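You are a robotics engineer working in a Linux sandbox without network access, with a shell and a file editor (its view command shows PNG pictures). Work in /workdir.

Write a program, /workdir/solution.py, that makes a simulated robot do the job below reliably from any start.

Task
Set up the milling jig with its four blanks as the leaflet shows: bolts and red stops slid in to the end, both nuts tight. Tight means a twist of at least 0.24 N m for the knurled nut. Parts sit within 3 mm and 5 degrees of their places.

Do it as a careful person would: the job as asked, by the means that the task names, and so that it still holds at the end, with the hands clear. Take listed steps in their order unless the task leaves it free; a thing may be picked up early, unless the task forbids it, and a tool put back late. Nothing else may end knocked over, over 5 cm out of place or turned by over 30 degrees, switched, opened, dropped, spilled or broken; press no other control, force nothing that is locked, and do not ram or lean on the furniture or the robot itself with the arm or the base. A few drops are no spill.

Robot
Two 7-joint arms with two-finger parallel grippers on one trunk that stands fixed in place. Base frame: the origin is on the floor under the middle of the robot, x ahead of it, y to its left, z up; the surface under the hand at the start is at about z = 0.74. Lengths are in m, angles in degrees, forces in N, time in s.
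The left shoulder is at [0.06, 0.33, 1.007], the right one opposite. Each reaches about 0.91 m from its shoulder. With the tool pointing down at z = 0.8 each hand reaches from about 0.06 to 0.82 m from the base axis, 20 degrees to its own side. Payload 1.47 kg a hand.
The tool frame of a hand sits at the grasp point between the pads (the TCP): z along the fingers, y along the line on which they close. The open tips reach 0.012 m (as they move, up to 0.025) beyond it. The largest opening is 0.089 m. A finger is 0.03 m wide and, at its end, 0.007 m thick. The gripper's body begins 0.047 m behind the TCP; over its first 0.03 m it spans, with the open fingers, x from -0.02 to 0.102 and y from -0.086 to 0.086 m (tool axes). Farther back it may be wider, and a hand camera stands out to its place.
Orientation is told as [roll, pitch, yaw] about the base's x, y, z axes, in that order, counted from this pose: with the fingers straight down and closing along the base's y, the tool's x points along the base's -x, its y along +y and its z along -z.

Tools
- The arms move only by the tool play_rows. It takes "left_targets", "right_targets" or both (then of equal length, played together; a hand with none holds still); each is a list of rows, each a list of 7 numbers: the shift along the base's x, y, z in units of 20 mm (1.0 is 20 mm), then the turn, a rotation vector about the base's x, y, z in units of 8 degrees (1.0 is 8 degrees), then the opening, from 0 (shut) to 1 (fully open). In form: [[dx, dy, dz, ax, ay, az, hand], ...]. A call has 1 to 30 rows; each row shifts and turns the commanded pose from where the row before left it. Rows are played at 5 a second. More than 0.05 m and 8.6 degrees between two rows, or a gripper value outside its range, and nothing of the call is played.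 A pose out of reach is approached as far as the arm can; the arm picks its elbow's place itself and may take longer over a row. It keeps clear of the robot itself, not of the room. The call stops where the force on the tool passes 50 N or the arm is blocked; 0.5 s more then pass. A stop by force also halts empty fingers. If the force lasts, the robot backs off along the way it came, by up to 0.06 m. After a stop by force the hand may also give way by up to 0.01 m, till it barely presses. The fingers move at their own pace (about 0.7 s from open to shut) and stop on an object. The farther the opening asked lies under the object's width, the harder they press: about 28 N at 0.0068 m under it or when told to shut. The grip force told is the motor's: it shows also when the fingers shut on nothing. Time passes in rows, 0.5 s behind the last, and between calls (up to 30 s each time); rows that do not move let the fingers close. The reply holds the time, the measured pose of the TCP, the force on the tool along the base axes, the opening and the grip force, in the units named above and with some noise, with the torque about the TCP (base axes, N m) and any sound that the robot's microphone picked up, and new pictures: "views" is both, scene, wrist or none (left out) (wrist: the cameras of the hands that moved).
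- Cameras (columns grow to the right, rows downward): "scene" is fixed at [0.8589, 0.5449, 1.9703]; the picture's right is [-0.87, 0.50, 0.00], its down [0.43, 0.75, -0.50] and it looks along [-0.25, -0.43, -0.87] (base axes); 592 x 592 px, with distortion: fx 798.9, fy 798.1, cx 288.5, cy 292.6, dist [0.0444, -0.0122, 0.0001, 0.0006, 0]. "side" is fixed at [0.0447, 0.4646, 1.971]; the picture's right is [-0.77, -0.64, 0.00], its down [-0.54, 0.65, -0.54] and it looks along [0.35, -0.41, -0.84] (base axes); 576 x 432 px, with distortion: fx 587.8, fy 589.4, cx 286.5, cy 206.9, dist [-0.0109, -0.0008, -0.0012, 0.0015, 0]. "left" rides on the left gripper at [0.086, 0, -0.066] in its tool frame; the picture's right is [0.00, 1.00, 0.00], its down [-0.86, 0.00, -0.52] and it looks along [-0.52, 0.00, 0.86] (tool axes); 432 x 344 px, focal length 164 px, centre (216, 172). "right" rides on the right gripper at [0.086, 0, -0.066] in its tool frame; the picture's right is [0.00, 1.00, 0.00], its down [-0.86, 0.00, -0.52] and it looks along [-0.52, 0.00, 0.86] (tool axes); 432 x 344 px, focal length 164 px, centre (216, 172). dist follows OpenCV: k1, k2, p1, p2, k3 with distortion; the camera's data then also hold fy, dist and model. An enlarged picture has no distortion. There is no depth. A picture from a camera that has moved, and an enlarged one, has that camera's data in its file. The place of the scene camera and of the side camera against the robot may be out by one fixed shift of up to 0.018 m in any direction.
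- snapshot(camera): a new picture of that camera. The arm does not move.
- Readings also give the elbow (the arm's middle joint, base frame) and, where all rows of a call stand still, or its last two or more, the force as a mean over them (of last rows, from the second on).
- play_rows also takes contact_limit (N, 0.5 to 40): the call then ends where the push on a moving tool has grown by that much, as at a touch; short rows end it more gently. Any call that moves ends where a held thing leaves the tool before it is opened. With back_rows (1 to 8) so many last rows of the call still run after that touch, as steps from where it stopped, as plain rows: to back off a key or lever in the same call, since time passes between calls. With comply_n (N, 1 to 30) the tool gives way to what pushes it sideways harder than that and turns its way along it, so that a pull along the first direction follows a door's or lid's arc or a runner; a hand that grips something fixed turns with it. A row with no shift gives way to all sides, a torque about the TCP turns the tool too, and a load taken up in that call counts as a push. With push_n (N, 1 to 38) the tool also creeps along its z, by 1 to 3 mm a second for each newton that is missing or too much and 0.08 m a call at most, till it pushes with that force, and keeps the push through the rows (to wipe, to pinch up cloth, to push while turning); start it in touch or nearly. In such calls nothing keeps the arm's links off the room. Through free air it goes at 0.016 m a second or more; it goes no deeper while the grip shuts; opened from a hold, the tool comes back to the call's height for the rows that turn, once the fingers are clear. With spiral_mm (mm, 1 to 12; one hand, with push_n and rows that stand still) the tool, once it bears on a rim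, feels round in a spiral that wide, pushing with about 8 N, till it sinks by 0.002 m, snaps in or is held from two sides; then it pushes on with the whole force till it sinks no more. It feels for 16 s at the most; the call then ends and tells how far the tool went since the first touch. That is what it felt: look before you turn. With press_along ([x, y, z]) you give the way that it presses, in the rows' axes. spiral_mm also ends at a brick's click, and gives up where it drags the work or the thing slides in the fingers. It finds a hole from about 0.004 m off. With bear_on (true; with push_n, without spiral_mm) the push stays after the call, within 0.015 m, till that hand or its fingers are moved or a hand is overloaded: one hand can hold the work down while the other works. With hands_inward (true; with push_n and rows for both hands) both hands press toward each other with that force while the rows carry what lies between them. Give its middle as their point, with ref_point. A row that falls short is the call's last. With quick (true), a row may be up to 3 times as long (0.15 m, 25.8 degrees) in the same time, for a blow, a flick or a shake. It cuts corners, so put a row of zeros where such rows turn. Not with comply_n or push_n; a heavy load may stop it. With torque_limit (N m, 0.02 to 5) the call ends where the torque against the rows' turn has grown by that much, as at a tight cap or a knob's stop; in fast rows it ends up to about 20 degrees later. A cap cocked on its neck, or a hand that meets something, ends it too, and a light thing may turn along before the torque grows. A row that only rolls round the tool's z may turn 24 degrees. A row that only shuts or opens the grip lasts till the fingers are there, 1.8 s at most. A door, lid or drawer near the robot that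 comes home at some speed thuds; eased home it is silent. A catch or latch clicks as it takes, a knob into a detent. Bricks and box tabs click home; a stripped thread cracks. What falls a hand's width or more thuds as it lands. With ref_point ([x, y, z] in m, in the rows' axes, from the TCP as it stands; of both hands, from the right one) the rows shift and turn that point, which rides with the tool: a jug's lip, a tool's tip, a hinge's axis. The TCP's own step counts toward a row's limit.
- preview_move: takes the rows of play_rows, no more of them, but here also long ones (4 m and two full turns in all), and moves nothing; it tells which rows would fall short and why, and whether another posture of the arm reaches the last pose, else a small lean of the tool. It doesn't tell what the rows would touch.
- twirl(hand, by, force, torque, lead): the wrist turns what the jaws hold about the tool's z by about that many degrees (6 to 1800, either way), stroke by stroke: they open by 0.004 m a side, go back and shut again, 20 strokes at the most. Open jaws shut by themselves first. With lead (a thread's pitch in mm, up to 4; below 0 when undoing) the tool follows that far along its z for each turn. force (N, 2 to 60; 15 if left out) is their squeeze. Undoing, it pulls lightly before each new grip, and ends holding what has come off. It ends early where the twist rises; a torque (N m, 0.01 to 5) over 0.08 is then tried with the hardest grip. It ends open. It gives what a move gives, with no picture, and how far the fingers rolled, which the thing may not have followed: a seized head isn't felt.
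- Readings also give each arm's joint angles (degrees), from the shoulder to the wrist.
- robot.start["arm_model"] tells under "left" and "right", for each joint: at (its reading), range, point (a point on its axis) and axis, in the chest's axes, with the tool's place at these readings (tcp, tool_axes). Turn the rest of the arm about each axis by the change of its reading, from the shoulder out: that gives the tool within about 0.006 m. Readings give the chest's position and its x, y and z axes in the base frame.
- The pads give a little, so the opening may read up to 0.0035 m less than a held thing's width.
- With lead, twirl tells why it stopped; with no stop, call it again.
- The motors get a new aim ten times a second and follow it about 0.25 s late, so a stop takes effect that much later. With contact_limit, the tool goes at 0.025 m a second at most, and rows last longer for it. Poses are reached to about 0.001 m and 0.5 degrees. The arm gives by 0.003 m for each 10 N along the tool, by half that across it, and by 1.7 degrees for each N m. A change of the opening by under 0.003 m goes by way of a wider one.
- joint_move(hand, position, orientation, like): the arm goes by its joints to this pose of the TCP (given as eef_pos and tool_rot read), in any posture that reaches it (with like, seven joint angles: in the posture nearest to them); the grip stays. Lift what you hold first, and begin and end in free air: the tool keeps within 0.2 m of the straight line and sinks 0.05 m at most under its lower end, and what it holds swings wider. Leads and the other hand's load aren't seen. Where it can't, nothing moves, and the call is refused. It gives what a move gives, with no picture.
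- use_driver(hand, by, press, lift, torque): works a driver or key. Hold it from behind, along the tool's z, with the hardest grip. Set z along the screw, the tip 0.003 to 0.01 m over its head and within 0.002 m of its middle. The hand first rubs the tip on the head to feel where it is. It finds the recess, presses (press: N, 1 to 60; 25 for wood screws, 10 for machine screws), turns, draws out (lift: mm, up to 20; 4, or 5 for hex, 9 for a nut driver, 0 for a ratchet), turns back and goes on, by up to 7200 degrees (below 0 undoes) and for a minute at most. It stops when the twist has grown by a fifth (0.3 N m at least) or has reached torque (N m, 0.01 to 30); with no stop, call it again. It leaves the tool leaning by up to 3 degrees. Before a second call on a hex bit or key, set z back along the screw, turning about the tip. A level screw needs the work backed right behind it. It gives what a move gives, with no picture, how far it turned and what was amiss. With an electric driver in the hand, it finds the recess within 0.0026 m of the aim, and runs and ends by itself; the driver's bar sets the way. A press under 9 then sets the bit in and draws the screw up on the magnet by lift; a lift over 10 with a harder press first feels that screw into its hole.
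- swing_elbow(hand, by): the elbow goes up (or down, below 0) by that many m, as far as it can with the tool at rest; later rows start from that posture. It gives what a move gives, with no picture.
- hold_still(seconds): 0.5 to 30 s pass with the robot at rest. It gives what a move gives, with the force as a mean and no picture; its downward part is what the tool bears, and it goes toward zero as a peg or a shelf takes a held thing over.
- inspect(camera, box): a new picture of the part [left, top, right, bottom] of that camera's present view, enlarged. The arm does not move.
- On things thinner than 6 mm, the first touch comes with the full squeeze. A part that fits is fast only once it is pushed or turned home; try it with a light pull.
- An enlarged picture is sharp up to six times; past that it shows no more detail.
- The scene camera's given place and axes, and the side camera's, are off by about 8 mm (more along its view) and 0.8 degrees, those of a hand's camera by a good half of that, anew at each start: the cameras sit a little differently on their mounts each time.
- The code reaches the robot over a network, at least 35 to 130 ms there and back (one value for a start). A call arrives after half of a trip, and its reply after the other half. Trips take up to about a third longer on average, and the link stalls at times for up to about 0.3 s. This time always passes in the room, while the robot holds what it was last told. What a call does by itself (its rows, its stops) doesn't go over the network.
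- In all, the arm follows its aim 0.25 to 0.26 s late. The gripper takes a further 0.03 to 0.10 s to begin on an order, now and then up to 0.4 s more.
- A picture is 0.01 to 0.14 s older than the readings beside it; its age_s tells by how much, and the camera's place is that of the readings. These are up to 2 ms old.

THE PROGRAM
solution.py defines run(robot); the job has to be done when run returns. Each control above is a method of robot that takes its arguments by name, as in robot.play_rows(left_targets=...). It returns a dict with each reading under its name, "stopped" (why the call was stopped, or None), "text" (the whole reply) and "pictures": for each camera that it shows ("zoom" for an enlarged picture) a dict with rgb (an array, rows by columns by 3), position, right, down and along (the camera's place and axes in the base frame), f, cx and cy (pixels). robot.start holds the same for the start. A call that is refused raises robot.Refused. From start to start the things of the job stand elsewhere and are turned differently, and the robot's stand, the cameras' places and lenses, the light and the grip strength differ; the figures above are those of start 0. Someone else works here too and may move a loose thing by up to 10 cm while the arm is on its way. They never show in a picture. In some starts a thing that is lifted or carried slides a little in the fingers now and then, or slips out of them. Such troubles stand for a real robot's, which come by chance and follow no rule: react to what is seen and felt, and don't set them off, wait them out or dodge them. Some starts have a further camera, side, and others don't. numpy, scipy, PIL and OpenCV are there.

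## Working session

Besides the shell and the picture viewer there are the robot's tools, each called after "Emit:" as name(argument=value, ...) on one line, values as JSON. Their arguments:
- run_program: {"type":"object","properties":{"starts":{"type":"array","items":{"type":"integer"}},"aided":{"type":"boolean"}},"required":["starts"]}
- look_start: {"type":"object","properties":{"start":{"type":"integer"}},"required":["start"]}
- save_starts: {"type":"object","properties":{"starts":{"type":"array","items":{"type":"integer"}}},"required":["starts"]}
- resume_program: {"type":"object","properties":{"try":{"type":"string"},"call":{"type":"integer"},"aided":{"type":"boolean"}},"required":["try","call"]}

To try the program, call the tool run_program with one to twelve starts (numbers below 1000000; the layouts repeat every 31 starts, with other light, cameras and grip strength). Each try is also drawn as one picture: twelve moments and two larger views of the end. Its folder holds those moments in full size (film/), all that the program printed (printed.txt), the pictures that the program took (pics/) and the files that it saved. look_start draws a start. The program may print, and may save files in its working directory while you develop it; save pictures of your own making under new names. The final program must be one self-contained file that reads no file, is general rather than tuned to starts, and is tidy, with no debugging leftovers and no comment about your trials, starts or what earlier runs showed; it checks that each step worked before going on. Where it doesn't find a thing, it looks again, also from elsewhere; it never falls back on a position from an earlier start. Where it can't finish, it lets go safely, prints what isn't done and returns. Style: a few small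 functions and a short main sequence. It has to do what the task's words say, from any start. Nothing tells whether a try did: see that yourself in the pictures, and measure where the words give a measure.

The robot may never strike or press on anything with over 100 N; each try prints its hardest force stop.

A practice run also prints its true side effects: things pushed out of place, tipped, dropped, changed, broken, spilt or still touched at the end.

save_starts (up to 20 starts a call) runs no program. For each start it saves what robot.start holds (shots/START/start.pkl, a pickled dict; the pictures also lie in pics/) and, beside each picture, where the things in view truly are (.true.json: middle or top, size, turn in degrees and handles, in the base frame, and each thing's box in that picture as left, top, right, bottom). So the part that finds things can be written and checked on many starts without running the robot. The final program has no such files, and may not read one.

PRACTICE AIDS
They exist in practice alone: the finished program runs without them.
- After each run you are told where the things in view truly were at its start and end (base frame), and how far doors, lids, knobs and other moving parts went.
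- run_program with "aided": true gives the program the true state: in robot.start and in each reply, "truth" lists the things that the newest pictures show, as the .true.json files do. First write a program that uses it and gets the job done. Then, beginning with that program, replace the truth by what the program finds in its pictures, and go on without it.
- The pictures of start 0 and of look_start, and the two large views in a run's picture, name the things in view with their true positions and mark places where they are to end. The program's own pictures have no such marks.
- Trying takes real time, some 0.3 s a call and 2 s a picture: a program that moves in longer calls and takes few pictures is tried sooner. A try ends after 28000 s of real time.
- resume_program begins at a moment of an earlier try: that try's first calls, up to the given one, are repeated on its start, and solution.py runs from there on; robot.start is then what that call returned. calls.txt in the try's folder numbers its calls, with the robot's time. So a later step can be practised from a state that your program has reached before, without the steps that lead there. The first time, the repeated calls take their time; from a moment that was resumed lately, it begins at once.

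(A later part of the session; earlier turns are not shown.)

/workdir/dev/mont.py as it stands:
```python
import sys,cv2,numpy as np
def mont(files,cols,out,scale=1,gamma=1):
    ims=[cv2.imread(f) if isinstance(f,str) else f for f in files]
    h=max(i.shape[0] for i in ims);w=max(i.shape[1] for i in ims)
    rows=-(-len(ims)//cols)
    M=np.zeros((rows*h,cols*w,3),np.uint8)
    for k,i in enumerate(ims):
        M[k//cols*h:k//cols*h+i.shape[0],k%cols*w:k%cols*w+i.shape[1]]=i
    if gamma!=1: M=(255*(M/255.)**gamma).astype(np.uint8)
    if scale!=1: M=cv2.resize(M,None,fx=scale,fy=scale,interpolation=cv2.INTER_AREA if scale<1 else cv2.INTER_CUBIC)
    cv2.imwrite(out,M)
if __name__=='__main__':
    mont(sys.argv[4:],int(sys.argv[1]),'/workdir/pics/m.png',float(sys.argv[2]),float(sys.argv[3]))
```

```bash
cd /workdir && cat dev/show.py dev/brief.py dev/load.py dev/ed.py; cat runs/019_start5/printed.txt; ls shots/5; cat shots/5/pics/*scene*.true.json | head -c 3000
```

```text
"""show.py cols scale files.pkl... : overlays"""
from load import *
def loadd(f):
    d,items=pickle.load(open(f,'rb'))
    a=Arm(FakeRobot(),d['arm']); a.mount,a.frame,a.wood=d['mount'],d['frame'],d['wood']
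    sh=lambda n:getattr(S,n.upper())
    return mkview(d,a,False),[(sh(n),p,[Thing(sh(m),q) for m,q in o]) for n,p,o in items]
if __name__=='__main__':
    ims=[]
    for f in sys.argv[3:]:
        v,items=loadd(f); im=draw(v,items,int(sys.argv[2]))
        cv2.putText(im,f.split('/')[-1][:-4],(4,14),0,.5,(255,255,255)); ims.append(im)
    mont(ims,int(sys.argv[1]),'/workdir/pics/m.png')
"""one line per move"""
import sys,glob,re
for r in sys.argv[1:]:
  for f in sorted(glob.glob(f'/workdir/runs/{r}*/log.txt')):
    print('==',f.split('/')[-2]); cur=''; surveyed=False
    num=lambda s:[float(x) for x in re.findall(r'-?\d+\.?\d*(?:e[-+]?\d+)?',s)]
    for l in open(f):
        t=l[:5].strip(); b=l[16:].strip(); w=b.split(' ')[0]
        if w=='PLAN':
            if cur: print(cur)
            m=re.match(r'PLAN (\w+) +(\w+) +room +(\S+) .*lean +(\d+) w (\d+) shift (\d+)',b)
            cur='%4s %-6s %s r%s L%s w%s s%s%s'%(t,m[1],m[2][0],m[3],m[4],m[5],m[6],' ASIDE' if 'ASIDE' in b else '')
        elif w=='measure': n=num(b); cur+=' |m %.1f,%.1f %.0fd q%.2f'%(n[0],n[1],n[3],n[4])
        elif w=='hold': n=num(b); cur+=' |h %.1f,%.1f,%.1f %.0f,%.0f,%.0f q%.2f/%.2f/%.2f'%tuple(n[:9])
        elif w=='SLID': cur+=' SLID(%.1f,%.1f,%.1f %.0f,%.0f,%.0f)'%tuple(last[6:12])
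        elif w=='jig' and cur: n=num(b); cur+=' j%.1f q%.2f'%((n[0]**2+n[1]**2+n[2]**2)**.5,n[-1])
        elif w=='bolt': n=num(b); cur+=' b%.1f,%.1f q%.2f'%(n[0],n[1],n[-1])
        elif w in('apron','slid','lowered','SPIRAL','set'): n=num(b); cur+=' %s %.1f,%.1f,%.1f'%(w[:3] if w!='SPIRAL' else w,*n[:3])
        elif b.startswith('| fingers'): cur+=' tw%d'%num(b)[0]
        elif b.startswith('. twirl'): cur+=' T' if 'TIGHT' in b else (' '+b[b.rindex(']')+1:].strip())
        elif w in('TROUBLE','moved','missing','calibrated','leaflet') or (w=='found' and surveyed) or (w=='|' ) or (b.startswith('. ') and 'stopped' in b and 'TOUCH' not in b):
            if cur: print(cur); cur='      '
            if w=='missing': surveyed=True
            print('%4s    !! %s'%(t,b[:230]))
    print(cur); print('end',l[:16])
import sys,pickle,json,glob,numpy as np,cv2,time
import types
S=types.ModuleType('S'); sys.modules['S']=S
src=''.join(open(f).read() for f in sorted(glob.glob('/workdir/src/[a-h]_*.py')))+open('/workdir/dev/logs.py').read()
exec(compile(src,'/workdir/_all.py','exec'),S.__dict__); open('/workdir/_all.py','w').write(src)
from S import *
np.set_printoptions(precision=4,suppress=True,linewidth=160)
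class FakeRobot:
    start={f'{n}_{k}':v for n in('left','right') for k,v in(('opening',.089),('eef_pos',[.4,0,1]),('tool_rot',[0,0,0]))}
def mkview(d,arm,wide,opening=.089):
    v=View.__new__(View); v.arm=arm
    for k in('rgb','f','centre','told'): setattr(v,k,d[k])
    v.fingers=finger(d.get('opening',opening))+[PALM]
    sm=cv2.GaussianBlur(v.rgb.astype(np.float32),(0,0),.7)
    if wide: arm.wood=wood_colour(sm,arm.wood)
    v.image=sm/arm.wood; v.fields={}
    return v
def load(run):
    V,jig=pickle.load(open(glob.glob(f'/workdir/runs/{run}/views.pkl')[0],'rb'))
    b=Bench(FakeRobot()); arms={a.name:a for a in b.arms}
    return {k:[mkview(d,arms[d['arm']],not k.startswith('cal')) for d in vs] for k,vs in V.items()},b,arms
def truth(start):
    out={}
    for f in glob.glob(f'/workdir/shots/{start}/pics/*.true.json'):
        for t in json.load(open(f))['things']: out[(t['name'],tuple(t['centre']))]=t
    return list(out.values())
sys.path.insert(0,'/workdir/dev')
from mont import mont
def sub(f,a,b,n=1):
    f='/workdir/'+f; s=open(f).read(); assert s.count(a)>=1,(f,a); open(f,'w').write(s.replace(a,b) if n==0 else s.replace(a,b,n))
def between(f,a,b,new):
    f='/workdir/'+f; s=open(f).read(); i=s.index(a); j=s.index(b,i) if b else len(s); open(f,'w').write(s[:i]+new+s[j:])
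Trouble: a bolt slipped out of the right hand
Trouble: no bolt is to be seen
Trouble: no bolt is to be seen
Not done, as no bolt is to be seen. Still to be mounted: bolt, stop, stop, pin, liner, liner, liner, liner, blank, blank, blank, blank, clamp, clamp, washer, washer, nut, nut.
pics
start.pkl
{"time_s": 0.0, "things": [{"name": "bronze liner", "centre": [0.625, 0.369, 0.757], "size": [0.044, 0.044, 0.034], "yaw": -148.0, "tilt": 0, "foot_top_z": [0.74, 0.774], "box": [93, 459, 129, 500]}, {"name": "flanged blank", "centre": [0.615, 0.024, 0.771], "size": [0.058, 0.058, 0.062], "yaw": -169.0, "tilt": 0, "foot_top_z": [0.74, 0.802], "box": [156, 289, 191, 333]}, {"name": "bronze liner", "centre": [0.31, 0.248, 0.757], "size": [0.044, 0.044, 0.034], "yaw": -167.0, "tilt": 0, "foot_top_z": [0.74, 0.774], "box": [328, 416, 359, 453]}, {"name": "flanged blank", "centre": [0.424, 0.398, 0.771], "size": [0.058, 0.058, 0.062], "yaw": 10.0, "tilt": 0, "foot_top_z": [0.74, 0.802], "box": [229, 473, 274, 529]}, {"name": "bronze liner", "centre": [0.309, 0.033, 0.757], "size": [0.044, 0.044, 0.034], "yaw": -44.0, "tilt": 0, "foot_top_z": [0.74, 0.774], "box": [338, 322, 365, 353]}, {"name": "flanged blank", "centre": [0.402, -0.021, 0.771], "size": [0.058, 0.058, 0.062], "yaw": 36.0, "tilt": 0, "foot_top_z": [0.74, 0.802], "box": [284, 284, 317, 326]}, {"name": "bronze liner", "centre": [0.607, 0.176, 0.757], "size": [0.044, 0.044, 0.034], "yaw": -85.0, "tilt": 0, "foot_top_z": [0.74, 0.774], "box": [144, 365, 173, 399]}, {"name": "flanged blank", "centre": [0.748, 0.191, 0.771], "size": [0.058, 0.058, 0.062], "yaw": 67.0, "tilt": 0, "foot_top_z": [0.74, 0.802], "box": [45, 348, 85, 396]}, {"name": "slot bolt", "centre": [0.652, -0.219, 0.79], "size": [0.02, 0.028, 0.1], "yaw":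 -122.0, "tilt": 0, "foot_top_z": [0.74, 0.84], "box": [177, 203, 194, 251]}, {"name": "slot stop", "centre": [0.435, -0.334, 0.76], "size": [0.02, 0.045, 0.04], "yaw": -92.0, "tilt": 0, "foot_top_z": [0.74, 0.78], "box": [289, 206, 311, 227]}, {"name": "bridge clamp", "centre": [0.626, -0.452, 0.747], "size": [0.072, 0.026, 0.014], "yaw": 86.0, "tilt": 0, "foot_top_z": [0.74, 0.754], "box": [210, 174, 229, 197]}, {"name": "thick washer", "centre": [0.408, -0.403, 0.744], "size": [0.025, 0.025, 0.008], "yaw": -89.0, "tilt": 0, "foot_top_z": [0.74, 0.748], "box": [310, 201, 321, 210]}, {"name": "slot bolt", "centre": [0.682, -0.405, 0.79], "size": [0.02, 0.028, 0.1], "yaw": -84.0, "tilt": 0, "foot_top_z": [0.74, 0.84], "box": [184, 156, 198, 200]}, {"name": "slot stop", "centre": [0.612, -0.375, 0.76], "size": [0.02, 0.045, 0.04], "yaw": -86.0, "tilt": 0, "foot_top_z": [0.74, 0.78], "box": [209, 190, 230, 210]}, {"name": "bridge clamp", "centre": [0.358, -0.275, 0.747], "size": [0.072, 0.026, 0.014], "yaw": 124.0, "tilt": 0, "foot_top_z": [0.74, 0.754], "box": [320, 226, 349, 252]}, {"name": "thick washer", "centre": [0.349, -0.534, 0.744], "size": [0.025, 0.025, 0.008], "yaw": -179.0, "tilt": 0, "foot_top_z": [0.74, 0.748], "box": [340, 173, 351, 181]}]}
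```

```bash
cd /workdir && for r in 010_start0 013_start1 018_start2 018_start3 019_start4 019_start5 019_start6 019_start7; do echo == $r; grep -h " hold " runs/$r/log.txt | python3 -c "
import sys,re
for l in sys.stdin:
    n=[float(x) for x in re.findall(r'-?\d+\.?\d*(?:e[-+]?\d+)?',l[16:])]
    if max(map(abs,n[:3]))>1.5 or max(map(abs,n[4:6]))>2: print(l[:5],l[16:].split()[1],[round(x,1) for x in n[:6]],n[6:9])
"; done; cat runs/019_start5/calls.txt | sed -n 75,90p | cut -c1-250; ls runs/019_start7 | grep -v '^d[0-9]' | grep -v state
```

```text
== 010_start0
== 013_start1
  155 bolt [-5.4, 0.2, 0.0, 2.5, 5.9, 1.1] [0.3548, 0.4247, 0.5163]
== 018_start2
== 018_start3
  422 blank [-1.6, -0.1, 1.1, 0.0, 0.0, -0.0] [0.5581, 0.5804, 0.508]
== 019_start4
== 019_start5
  174 bolt [1.8, -0.3, 27.3, 3.3, -3.8, -1.0] [0.03085, 0.208, 0.3708]
== 019_start6
  206 stop [-1.5, -0.1, 2.2, -0.3, 0.0, 0.0] [0.4961, 0.5, 0.4361]
== 019_start7
  229 stop [-2.1, 0.2, 5.6, 0.3, 0.0, 0.0] [0.3443, 0.5111, 0.4474]
  252 stop [-1.3, 0.3, 2.3, 0.6, 0.0, 0.0] [0.4271, 0.445, 0.3905]
  284 pin [-2.3, -0.3, 3.8, 0.0, 0.0, 0.0] [0.4561, 0.5765, 0.4852]
75 172.6 s play_rows
76 173.6 s play_rows
77 173.6 s inspect
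78 176.0 s play_rows
79 177.1 s play_rows
80 179.0 s play_rows
81 183.2 s play_rows
82 187.6 s play_rows
83 189.3 s play_rows
84 189.4 s snapshot
85 190.3 s play_rows
86 191.9 s play_rows
87 191.9 s snapshot
88 195.3 s play_rows
89 195.3 s snapshot
90 199.2 s play_rows
calls.txt
film
film.png
log.txt
pics
printed.txt
solution.py
views.pkl
```

```bash
cd /workdir/dev && python show.py 2 2 ../runs/019_start5/d002_hold_bolt.pkl ../runs/019_start5/d006_hold_bolt.pkl ../runs/019_start5/d007_sight_bolt.pkl ../runs/019_start5/d008_slip.pkl
```

```text
(no output)
```

View /workdir/pics/m.png

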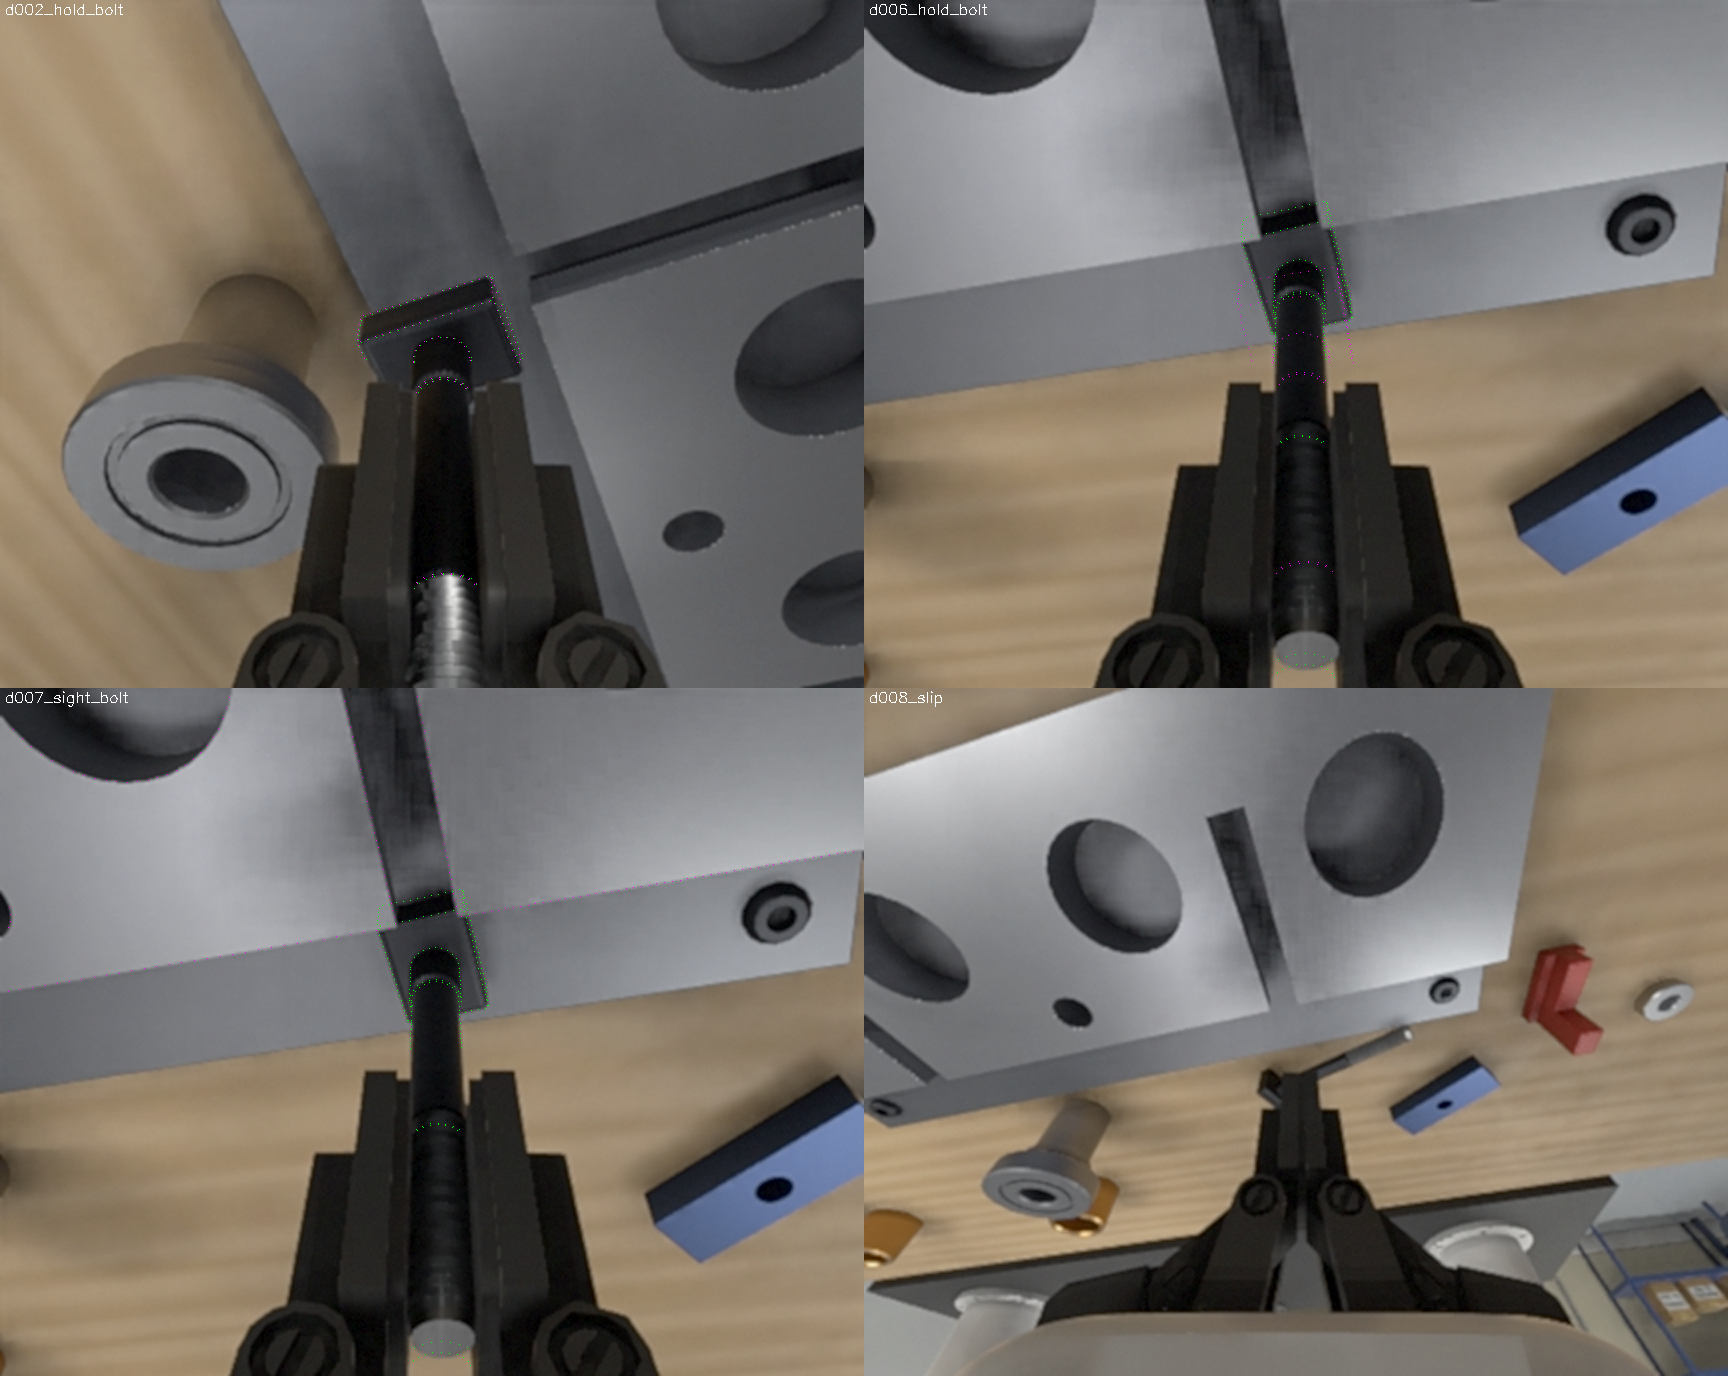

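```bash
cd /workdir && python dev/brief.py 013 018_start3 019_start4 019_start6 019_start7 | grep -E "==|clamp|washer|nut|stop |TROUBLE" | cut -c1-250
```

```text
== 013_start1
 169 stop   r r6.3 L0 w11 s0 |m -0.2,0.0 -0d q0.72 |h 0.5,-0.2,-0.0 -0,0,0 q0.50/0.50/0.42 j0.3 q0.82 apr -0.1,0.5,0.1 sli 1.0,-0.4,-0.0 |m 0.6,-0.1 1d q0.67
 196 stop   r r7.0 L36 w16 s5 ASIDE |m 0.3,-0.5 1d q0.63 |h 0.6,0.7,1.4 -0,0,-0 q0.57/0.61/0.53 set 0.2,-0.2,-0.6
 220 stop   l r7.0 L0 w11 s0 |m 0.3,-0.9 -0d q0.68 |h -1.3,-0.1,0.0 1,0,0 q0.49/0.42/0.37 j0.5 q0.87 apr -0.2,0.5,0.3 sli -0.2,-0.0,0.4 |m 0.1,-0.7 -4d q0.67
 322    !! TROUBLE a liner is no longer where it was
 475 clamp  l r7.0 L0 w72 s0 |m -0.0,-0.0 1d q0.86 |h 0.6,0.5,0.0 -0,0,0 q0.83/0.79/0.73 j0.3 q0.85 b-0.1,-0.7 q0.53 low 2.1,-0.3,1.2 |m 0.7,-0.3 -0d q0.82
 496 clamp  r r7.0 L0 w72 s0 |m -0.4,-0.4 -0d q0.89 |h -0.5,0.3,-0.0 -0,0,0 q0.85/0.80/0.73 j0.1 q0.85 b0.4,-0.5 q0.53 low 0.1,0.6,-0.3 |m 0.8,0.3 0d q0.79
 520 washer r r7.0 L12 w25 s5 |m -0.5,-0.7 0d q0.80 |h -0.3,0.5,-0.0 0,0,-0 q0.65/0.60/0.52 j0.6 q0.81 b0.1,-0.8 q0.47 low -0.8,1.7,-0.7 |m -0.2,-0.3 -0d q0.68
 541 washer r r7.0 L0 w25 s0 |m -0.7,-0.2 0d q0.77 |h -0.3,0.3,0.0 -0,0,0 q0.67/0.62/0.56 j0.4 q0.78 b0.5,-0.4 q0.51 low 0.8,1.8,0.1 |m 0.2,-0.3 -0d q0.66
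 558 nut    r r7.0 L0 w36 s0 ASIDE |m -0.8,-0.2 0d q0.72 |h 0.7,0.1,-0.0 -0,0,0 q0.70/0.66/0.58 set 0.6,0.0,0.4
 578 nut    l r7.0 L0 w36 s0 |m 0.8,-0.1 0d q0.69 |h -0.3,0.2,-0.0 0,0,-0 q0.65/0.61/0.57 j0.4 q0.80 b0.1,-0.6 q0.50 low 1.3,-0.1,1.2  tw400  tw1090 T tw723 T tw1 |m -0.6,-0.4 -0d q0.56
 780 nut    r r7.0 L0 w36 s0 |m -0.6,-0.1 0d q0.71 |h -0.6,0.2,-0.0 -0,0,-0 q0.68/0.64/0.57 j0.6 q0.78 b0.5,-0.1 q0.47 low 0.6,0.4,0.2  tw400  tw1080 T tw724 T tw1 |m -0.6,-0.1 -0d q0.71
== 018_start3
 166 stop   r r7.0 L0 w11 s0 |m -0.1,-0.2 1d q0.69 |h -0.2,0.1,-0.0 -0,0,0 q0.48/0.45/0.38 j0.8 q0.85 apr 0.0,0.0,-0.4 sli 0.7,0.0,-0.3 |m 0.1,-0.1 2d q0.66
 197 stop   r r7.0 L0 w11 s0 |m 1.1,-0.1 0d q0.71 |h -0.0,0.3,0.0 0,0,0 q0.55/0.43/0.37 j0.4 q0.84 apr 0.4,-0.1,-0.8 sli 1.4,-0.5,-0.9 |m 0.8,-1.0 -1d q0.64
 489 clamp  r r7.0 L0 w72 s0 |m -0.3,-0.4 0d q0.88 |h -0.3,0.3,-0.0 -0,0,-0 q0.80/0.75/0.68 j1.0 q0.85 b0.5,0.5 q0.57 low 0.8,1.3,0.3 |m 1.1,1.6 -0d q0.72
 517 clamp  r r7.0 L0 w72 s0 |m -0.5,0.5 0d q0.79 |h -0.1,-0.1,0.0 0,0,-0 q0.82/0.76/0.71 j0.5 q0.86 b0.6,1.0 q0.51 low 0.6,0.4,-0.8 |m 1.9,1.0 -0d q0.76
 543 washer r r7.0 L0 w25 s0 |m 0.0,-0.8 0d q0.74 |h -1.0,-0.0,-0.0 -0,0,0 q0.70/0.66/0.57 j0.2 q0.83 b0.5,2.6 q0.41 low -0.2,-0.4,-1.3 |m 1.0,2.6 -0d q0.69 |m 1.0,2.5 -0d q0.64 |m 0.6,3.0 -0d q0.66
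 571    !! TROUBLE a washer doesn't sit right
 579 washer r r6.1 L0 w25 s10 |m 0.6,-0.2 0d q0.71 |h -0.4,0.2,-0.0 -0,0,0 q0.62/0.56/0.50 j0.7 q0.80 b1.9,0.7 q0.49 low 0.2,0.3,-1.1 |m 1.4,0.7 -0d q0.72
 606 nut    r r7.0 L0 w36 s0 |m -1.2,0.1 0d q0.69 |h 0.1,-0.0,0.0 -0,0,-0 q0.65/0.59/0.52 j0.3 q0.83 b0.5,2.5 q0.49 low 1.0,-0.3,5.1 low 0.8,0.0,4.3
 830 nut    r r7.0 L0 w36 s0 |m -0.1,-0.3 0d q0.59 |h -0.1,0.1,-0.0 0,0,-0 q0.69/0.65/0.58 j0.6 q0.76 b0.5,0.8 q0.50 low 0.8,0.1,-0.4  tw400  tw1090 T tw704 T tw1 |m -0.7,-0.2 -0d q0.68
== 019_start4
 181 stop   r r7.0 L0 w11 s0 |m 0.4,0.3 0d q0.71 |h 0.1,0.2,-0.0 0,0,0 q0.46/0.46/0.39 j0.3 q0.84 apr 0.2,0.3,-0.5 sli 0.9,0.3,-0.3 |m 0.2,1.6 4d q0.61
 219 stop   r r7.0 L12 w16 s0 ASIDE |m 0.3,-0.2 0d q0.55 |h -0.5,-0.2,0.0 -1,0,0 q0.56/0.54/0.46 set -0.4,0.9,0.1
 247 stop   r r7.0 L0 w11 s0 |m -0.0,1.9 1d q0.70 |h 0.5,0.2,0.0 1,0,0 q0.49/0.48/0.44 j0.2 q0.86 apr 0.0,0.2,0.3 sli 0.1,0.3,-0.0 |m 0.4,-0.2 -2d q0.65
 554 clamp  r r7.0 L0 w72 s0 |m 0.2,-0.1 -0d q0.88 |h -0.1,0.8,-0.0 -0,0,0 q0.84/0.79/0.73 j0.2 q0.84 b0.9,-0.7 q0.59 low -0.5,0.4,-0.5 |m 0.7,0.0 0d q0.79
 583 clamp  r r7.0 L0 w26 s0 |m -0.0,-0.1 -1d q0.83 |h 0.4,0.3,-0.0 -0,0,0 q0.80/0.76/0.69 j0.4 q0.80 b0.8,0.3 q0.46 low 1.3,-0.4,-0.1 |m 1.6,-0.1 0d q0.73
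 606 washer r r7.0 L0 w25 s0 |m 0.3,-0.0 0d q0.78 |h -0.2,0.4,0.0 0,0,0 q0.80/0.74/0.68 j1.0 q0.84 b0.6,-0.3 q0.46 low 0.5,0.8,-0.9 |m 1.2,0.2 0d q0.74
 630 washer r r7.0 L0 w25 s0 |m 0.2,-0.3 0d q0.75 |h 0.5,0.5,0.0 0,0,0 q0.80/0.75/0.67 j0.6 q0.80 b0.7,-0.5 q0.45 low -0.1,-0.1,-0.7 |m 0.9,-0.3 0d q0.66
 652 nut    r r7.0 L0 w36 s0 |m 0.6,-0.4 0d q0.74 |h 0.2,0.4,-0.0 0,0,-0 q0.72/0.68/0.61 j1.0 q0.83 b0.6,-0.4 q0.56 low 0.1,-0.4,-0.4  tw400  tw1060 T tw748 T tw1 |m -0.7,-0.0 0d q0.72
 853 nut    r r7.0 L12 w36 s0 ASIDE |m 1.1,-0.1 0d q0.69 |h -0.2,0.8,-0.0 -0,0,-0 q0.71/0.66/0.59 set 1.6,-0.3,-0.0
 878 nut    r r7.0 L0 w36 s0 |m 1.7,0.1 0d q0.71 |h -0.4,0.3,0.0 -0,0,-0 q0.71/0.66/0.59 j0.6 q0.79 b1.0,-0.4 q0.55 low 1.3,0.0,0.1  tw400  tw1070 T tw724 T tw1 |m -0.9,-0.5 0d q0.69
== 019_start6
 185 stop   r r7.0 L0 w11 s0 |m -1.0,-0.3 1d q0.69 |h -1.5,-0.1,2.2 -0,0,0 q0.50/0.50/0.44 j0.7 q0.83 apr -0.1,-0.1,-1.7 sli 2.1,-0.3,-1.9 |m -0.8,0.9 4d q0.61
 220 stop   r r7.0 L0 w11 s0 |m 0.1,-0.4 0d q0.70 |h -0.8,-0.2,0.0 -1,0,0 q0.52/0.49/0.43 j0.4 q0.84 apr -0.1,-0.3,-0.6 sli 1.3,-0.3,-0.9 |m -0.2,-0.8 -1d q0.62
 434    !! TROUBLE a blank is no longer where it was
 513 clamp  r r7.0 L0 w26 s0 |m -0.4,-0.2 0d q0.85 |h 0.2,-0.2,0.0 0,0,-0 q0.78/0.74/0.67 j0.6 q0.81 b0.2,0.8 q0.47 low -0.5,1.0,0.1 |m -0.4,1.8 0d q0.76
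 541 clamp  r r7.0 L0 w26 s5 |m -0.3,0.2 0d q0.85 |h 0.2,0.0,0.0 0,0,0 q0.76/0.70/0.63 j0.2 q0.77 b-0.0,-0.1 q0.56 low -0.4,0.3,-0.5 |m -0.6,0.2 -0d q0.76
 571 washer r r7.0 L0 w25 s0 |m -0.6,-0.2 0d q0.75 |h -0.6,0.2,0.0 0,0,0 q0.67/0.62/0.56 j0.3 q0.84 b-0.1,1.4 q0.44 low 0.3,0.1,-0.7 |m 0.6,2.6 0d q0.68
 594 washer r r7.0 L0 w25 s0 |m -0.5,-0.3 0d q0.76 |h -0.5,0.1,-0.0 0,0,0 q0.60/0.55/0.50 j0.0 q0.81 b0.1,0.3 q0.48 low 0.4,0.3,-0.6 |m 0.3,0.6 0d q0.74
 617 nut    r r7.0 L0 w36 s0 |m -0.6,-0.2 0d q0.71 |h -0.3,0.1,0.0 -0,0,-0 q0.66/0.62/0.55 j0.4 q0.83 b-0.0,2.1 q0.49 low -2.3,-3.2,-0.5  tw400  tw1070 T tw724 T tw1 |m -1.0,-0.2 0d q0.65
 818 nut    r r7.0 L0 w36 s0 |m -0.6,0.1 0d q0.69 |h 0.3,0.2,-0.0 0,0,0 q0.68/0.64/0.56 j0.1 q0.82 b0.1,0.4 q0.55 low 0.9,-0.4,-0.0  tw400  tw1060 T tw724 T tw1 |m -0.6,0.2 0d q0.67
== 019_start7
 175 stop   r r7.0 L0 w11 s0 |m 0.9,0.2 -1d q0.74 |h -0.2,0.5,-0.0 -0,0,-0 q0.50/0.48/0.39 j0.6 q0.85 apr 0.0,-0.1,-0.3 sli 0.8,0.1,-0.3 |m 0.2,-0.1 -3d q0.65
 209 stop   r r7.0 L12 w16 s0 ASIDE
 236 stop   r r7.0 L0 w11 s0 |m -0.6,2.1 -0d q0.72 |h -1.3,0.3,2.3 1,0,0 q0.43/0.45/0.39 j0.5 q0.84 apr -0.1,-0.0,-1.6 sli 2.3,0.4,-1.5 |m 0.4,0.9 3d q0.65
 404    !! TROUBLE a liner is no longer where it was
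 634 clamp  r r7.0 L24 w26 s5 |m -0.4,-0.1 -0d q0.78 |h -0.4,0.2,0.0 -0,0,0 q0.74/0.69/0.62 j0.6 q0.81 b-3.0,-3.0 q0.00 low 1.5,-0.7,-1.1 |m 1.1,-1.2 0d q0.74
 665 clamp  r r4.9 L36 w26 s10 |m -0.7,0.1 -0d q0.78 |h 0.5,0.3,0.0 -0,0,-0 q0.76/0.67/0.59 j0.3 q0.71 b-3.0,-3.0 q0.00 low 0.5,0.4,-0.4 |m 0.3,-0.1 0d q0.75
 696 washer l r7.0 L0 w25 s0 |m -0.3,0.5 0d q0.76 |h -0.4,-0.2,0.0 0,0,-0 q0.78/0.72/0.64 j0.5 q0.79 b0.7,0.5 q0.47 low -0.5,-0.6,-0.9 |m 1.1,0.1 -0d q0.69
 724 washer l r7.0 L12 w25 s5 |m 0.0,0.2 0d q0.73 |h 0.2,-0.1,-0.0 0,0,-0 q0.64/0.59/0.51 j0.9 q0.83 b0.7,0.6 q0.40 low 0.3,-0.5,-0.9 |m 0.7,0.2 -0d q0.68
 746 nut    r r7.0 L0 w36 s0 ASIDE |m -0.4,0.0 0d q0.73 |h 0.1,0.4,0.0 -0,0,-0 q0.71/0.64/0.59 set 0.7,-0.7,-0.8
 775 nut    l r7.0 L0 w36 s0 |m 0.7,0.9 0d q0.71 |h 0.1,-0.0,0.0 -0,0,-0 q0.66/0.63/0.55 j0.4 q0.79 b0.6,0.2 q0.44 low 0.6,-0.6,0.0  tw400  tw1080 T tw723 T tw1 |m -0.1,0.4 -0d q0.59
 980 nut    r r7.0 L0 w36 s0 |m 0.1,0.2 0d q0.70 |h -0.5,0.2,0.0 -0,0,0 q0.63/0.58/0.52 j0.4 q0.82 b0.4,-0.0 q0.43 low 1.9,0.8,6.9 low 2.3,0.8,6.7
```

```bash
cd /workdir && tail -75 runs/019_start7/log.txt | grep -v -E "scatter|fit |pic " | cut -c1-330
```

```text
  980 1341  109 PLAN nut    right room  7.0 from [ 0.515 -0.468] yaw  160 lean  0 w 36 shift 0 psi 177 -> [ 0.641 -0.041] yaw -160 psi 174 
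  983 1344  109       . play_rows {'left_targets': 14} [ 359.4  561.1 1020.5] [89.9 -0.   0.1] F [-0.5  0.6  0.3] M [ 0.03 -0.04  0.02] o 0.0465 j [ -19  -20  -16  127   -6   72 -123] 
  987 1347  110       . play_rows {'right_targets': 16} [ 515.7 -467.1  911.7] [160.2   0.    0.2] F [-0.3  0.1  0.2] M [0.02 0.   0.01] o 0.0454 j [-17   4   1 121   0  55   3] 
  987 1348  110    gone []
  989 1349  110       . play_rows {'right_targets': 5} [ 515.  -468.7  803.6] [160.2   0.    0.2] F [-0.2  0.2  0.2] M [ 0.   -0.01 -0.02] o 0.0454 j [-17  15   0 127   0  38   3] 
  989 1350  110    measure nut [0.1279 0.192  0.    ] 0 0.6952
  990 1351  110       . play_rows {'right_targets': 2} [ 516.2 -468.   788.1] [160.2   0.    0.2] F [ 0.3 -0.8  0. ] M [0.02 0.01 0.02] o 0.0454 j [-17  17   0 127   0  35   4] 
  993 1353  110       . play_rows {'right_targets': 12, 'contact_limit': 3} [ 515.6 -467.6  771. ] [160.2   0.    0.2] F [ 0.4 -0.5 -0.7] M [0.03 0.   0.02] o 0.0454 j [-17  20   0 128   0  33   4] 
  995 1355  110       . play_rows {'right_targets': 1} [ 515.4 -467.6  771.1] [160.    0.   -0.1] F [-0.7  0.4 -0.3] M [0.02 0.02 0.02] o 0.0351 j [-17  20   0 128   0  33   3] 
  999 1361  110       . play_rows {'right_targets': 18} [642.3 -39.5 925.5] [-159.8    0.1   -0. ] F [ 0.2 -0.9 -1.3] M [-0.02 -0.05 -0.03] o 0.0351 j [ 14  40  19  69 -13  73  13] 
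  999 1362  110    hold nut [-0.5461  0.2039  0.    ] [-0.  0.  0.] [0.6281 0.5798 0.5206]
  999 1362  110    jig [0.206  0.0567 0.3722] 0.02193 0.8227
  999 1362  110    bolt end [ 0.4376 -0.0274  0.    ] 0.4283
 1001 1365  110       . play_rows {'right_targets': 2} [643.  -38.8 894.9] [-159.9    0.1   -0. ] F [-0.2 -0.6 -1.7] M [ 0.01  0.01 -0.02] o 0.0351 j [ 14  41  19  72 -13  69  13] 
 1004 1370  110       . play_rows {'right_targets': 12, 'contact_limit': 12} [644.3 -39.3 890.4] [-159.9    0.5   -0.1] F [ 0.4  0.4 -0.1] M [0.01 0.01 0.03] o 0.035 j [ 14  41  19  73 -13  68  13] stopped in row 12 (right hand): TOUCH
 1004 1370  110    lowered to [1.9459 0.8318 6.8518]
 1006 1374  110       . play_rows {'right_targets': 9, 'contact_limit': 12} [644.7 -39.3 890.2] [-160.     0.4   -0.1] F [0.8 0.5 0.7] M [ 0.   -0.02 -0.02] o 0.035 j [ 14  41  19  72 -13  68  13] stopped in row 9 (right hand): TOUCH
 1006 1374  110    lowered to [2.3462 0.8326 6.6523]
 1024 1409  110       . play_rows {'right_targets': 2, 'push_n': 12, 'spiral_mm': 3, 'press_along': [0, 0, -1]} [638.9 -38.7 883. ] [-161.4    0.5    0.6] F [ 1.1 -2.4  8. ] M [-0.2   0.03  0.03] o 0.035 j [ 15  40  17  75 -13  66  15] 
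 1024 1409  110         | the right tool went since the first touch: [-0.0052, 0.0003, -0.0013]
 1024 1409  110    SPIRAL to [-3.4452  1.4083 -0.5566]
 1025 1412  110       . play_rows {'right_targets': 4, 'contact_limit': 12} [639.4 -38.6 882.7] [-160.6    0.8    0.5] F [-0.5 -3.2 13.6] M [-0.18  0.07  0.03] o 0.035 j [ 15  40  18  75 -13  66  14] 
 1025 1412  110    lowered to [-2.945   1.5092 -0.856 ]
 1055 1459  110       . twirl {'hand': 'right', 'by': 400, 'force': 15, 'torque': 0.35, 'lead': 1.5} [638.8 -39.3 881. ] [159.5  -0.1   0.2] F [0.  0.3 0.5] M [0.01 0.01 0.03] o 0.0535 j [23 40  6 74 -4 66 49] 
 1055 1459  110         | fingers rolled: 400.0 | strokes: 4
 1056 1460  110       . play_rows {'right_targets': 1} [638.8 -39.2 881. ] [159.5  -0.1   0.2] F [-0.3  0.1 -0.2] M [ 0.   -0.03  0.  ] o 0.0462 j [23 40  6 74 -4 66 49] 
 1057 1461  110       . play_rows {'right_targets': 2} [638.9 -38.5 911.7] [159.5  -0.1   0.1] F [ 0.2  0.1 -0.4] M [ 0.   -0.02 -0.04] o 0.0462 j [23 39  6 71 -4 70 49] 
 1060 1464  111       . play_rows {'right_targets': 9} [640.5 -40.5 912.5] [-150.     0.1    0. ] F [ 0.   0.4 -0.2] M [-0.02  0.04 -0.01] o 0.0462 j [17 39 14 71 -9 71  2] 
 1061 1465  111       . play_rows {'right_targets': 2} [640.6 -40.5 900. ] [-150.1    0.     0. ] F [ 0.1 -0.4  0. ] M [ 0.01  0.02 -0.02] o 0.0462 j [17 40 14 72 -9 69  2] 
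 1062 1466  111       . play_rows {'right_targets': 2} [640.5 -41.2 877.1] [-150.1    0.     0. ] F [-0.8  0.2 -0.2] M [ 0.01 -0.02  0.01] o 0.0462 j [ 17  41  14  75 -10  66   2] 
 1126 1526  111       . twirl {'hand': 'right', 'by': 1800, 'force': 15, 'torque': 0.35, 'lead': 1.5} [638.7 -41.  873.1] [39.7 -0.4  0.7] F [ 0.2  0.4 -0.6] M [-0.03  0.05  0.02] o 0.054 j [ 40  41 -20  76  15  65 159] 
 1126 1526  111         | fingers rolled: 1070.0 | strokes: 7
 1126 1528  111       . play_rows {'right_targets': 2} [640.7 -40.  875.9] [39.7 -0.1  0.1] F [ 0.7 -0.1 -0.8] M [0.   0.04 0.  ] o 0.054 j [ 40  42 -20  75  14  66 159] 
 1194 1612  111       . twirl {'hand': 'right', 'by': 1800, 'force': 15, 'torque': 0.35, 'lead': 1.5} [638.9 -40.5 874.4] [-153.9   -1.    -0.3] F [-0.1  1.1  0. ] M [-0.02  0.01  0.01] o 0.0541 j [20 41  9 74 -6 67  4] TIGHT
 1194 1612  111         | fingers rolled: 789.0 | strokes: 7
 1196 1613  111       . play_rows {'right_targets': 2} [641.2 -40.9 875.3] [-153.9   -0.3   -0.2] F [-0.3 -0.6  0.1] M [-0.01 -0.03  0.01] o 0.0541 j [20 41  9 74 -6 66  4] 
 1207 1629  111       . twirl {'hand': 'right', 'by': 1800, 'force': 15, 'torque': 0.35, 'lead': 1.5} [640.4 -40.  875.1] [-156.8   -0.1    0. ] F [ 0.8 -0.3  0. ] M [-0.01 -0.02 -0.01] o 0.0524 j [21 40  9 75 -6 65  7] TIGHT
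 1207 1629  111         | fingers rolled: 1.0 | strokes: 2
 1208 1630  111       . play_rows {'right_targets': 1} [640.3 -40.  875.1] [-156.8   -0.1    0. ] F [-0.2 -0.4  0.5] M [ 0.02 -0.02 -0.03] o 0.0462 j [21 40  9 75 -6 65  7] 
 1209 1631  111       . play_rows {'right_targets': 2} [640.4 -40.5 913.1] [-156.8    0.     0. ] F [ 0.2 -0.4  0.1] M [-0.04 -0.02 -0.01] o 0.0462 j [21 39  9 71 -6 70  6] 
 1209 1633  111    measure nut [-2.3262 -0.1113  0.    ] -6.659e-18 0.6568
 1211 1634  111       . play_rows {'right_targets': 2} [639.9 -40.8 944.6] [-156.8    0.     0. ] F [0.4 0.5 0.4] M [-0.05  0.01 -0.01] o 0.0462 j [21 38  9 67 -6 75  6] 
 1215 1638  111       . play_rows {'right_targets': 16} [ 360.  -560.4 1020. ] [-90.2  -0.1   0.2] F [-0.1  0.5  0.4] M [0.   0.01 0.  ] o 0.0462 j [ -10  -22  -23  128   -9   73 -119] 
```

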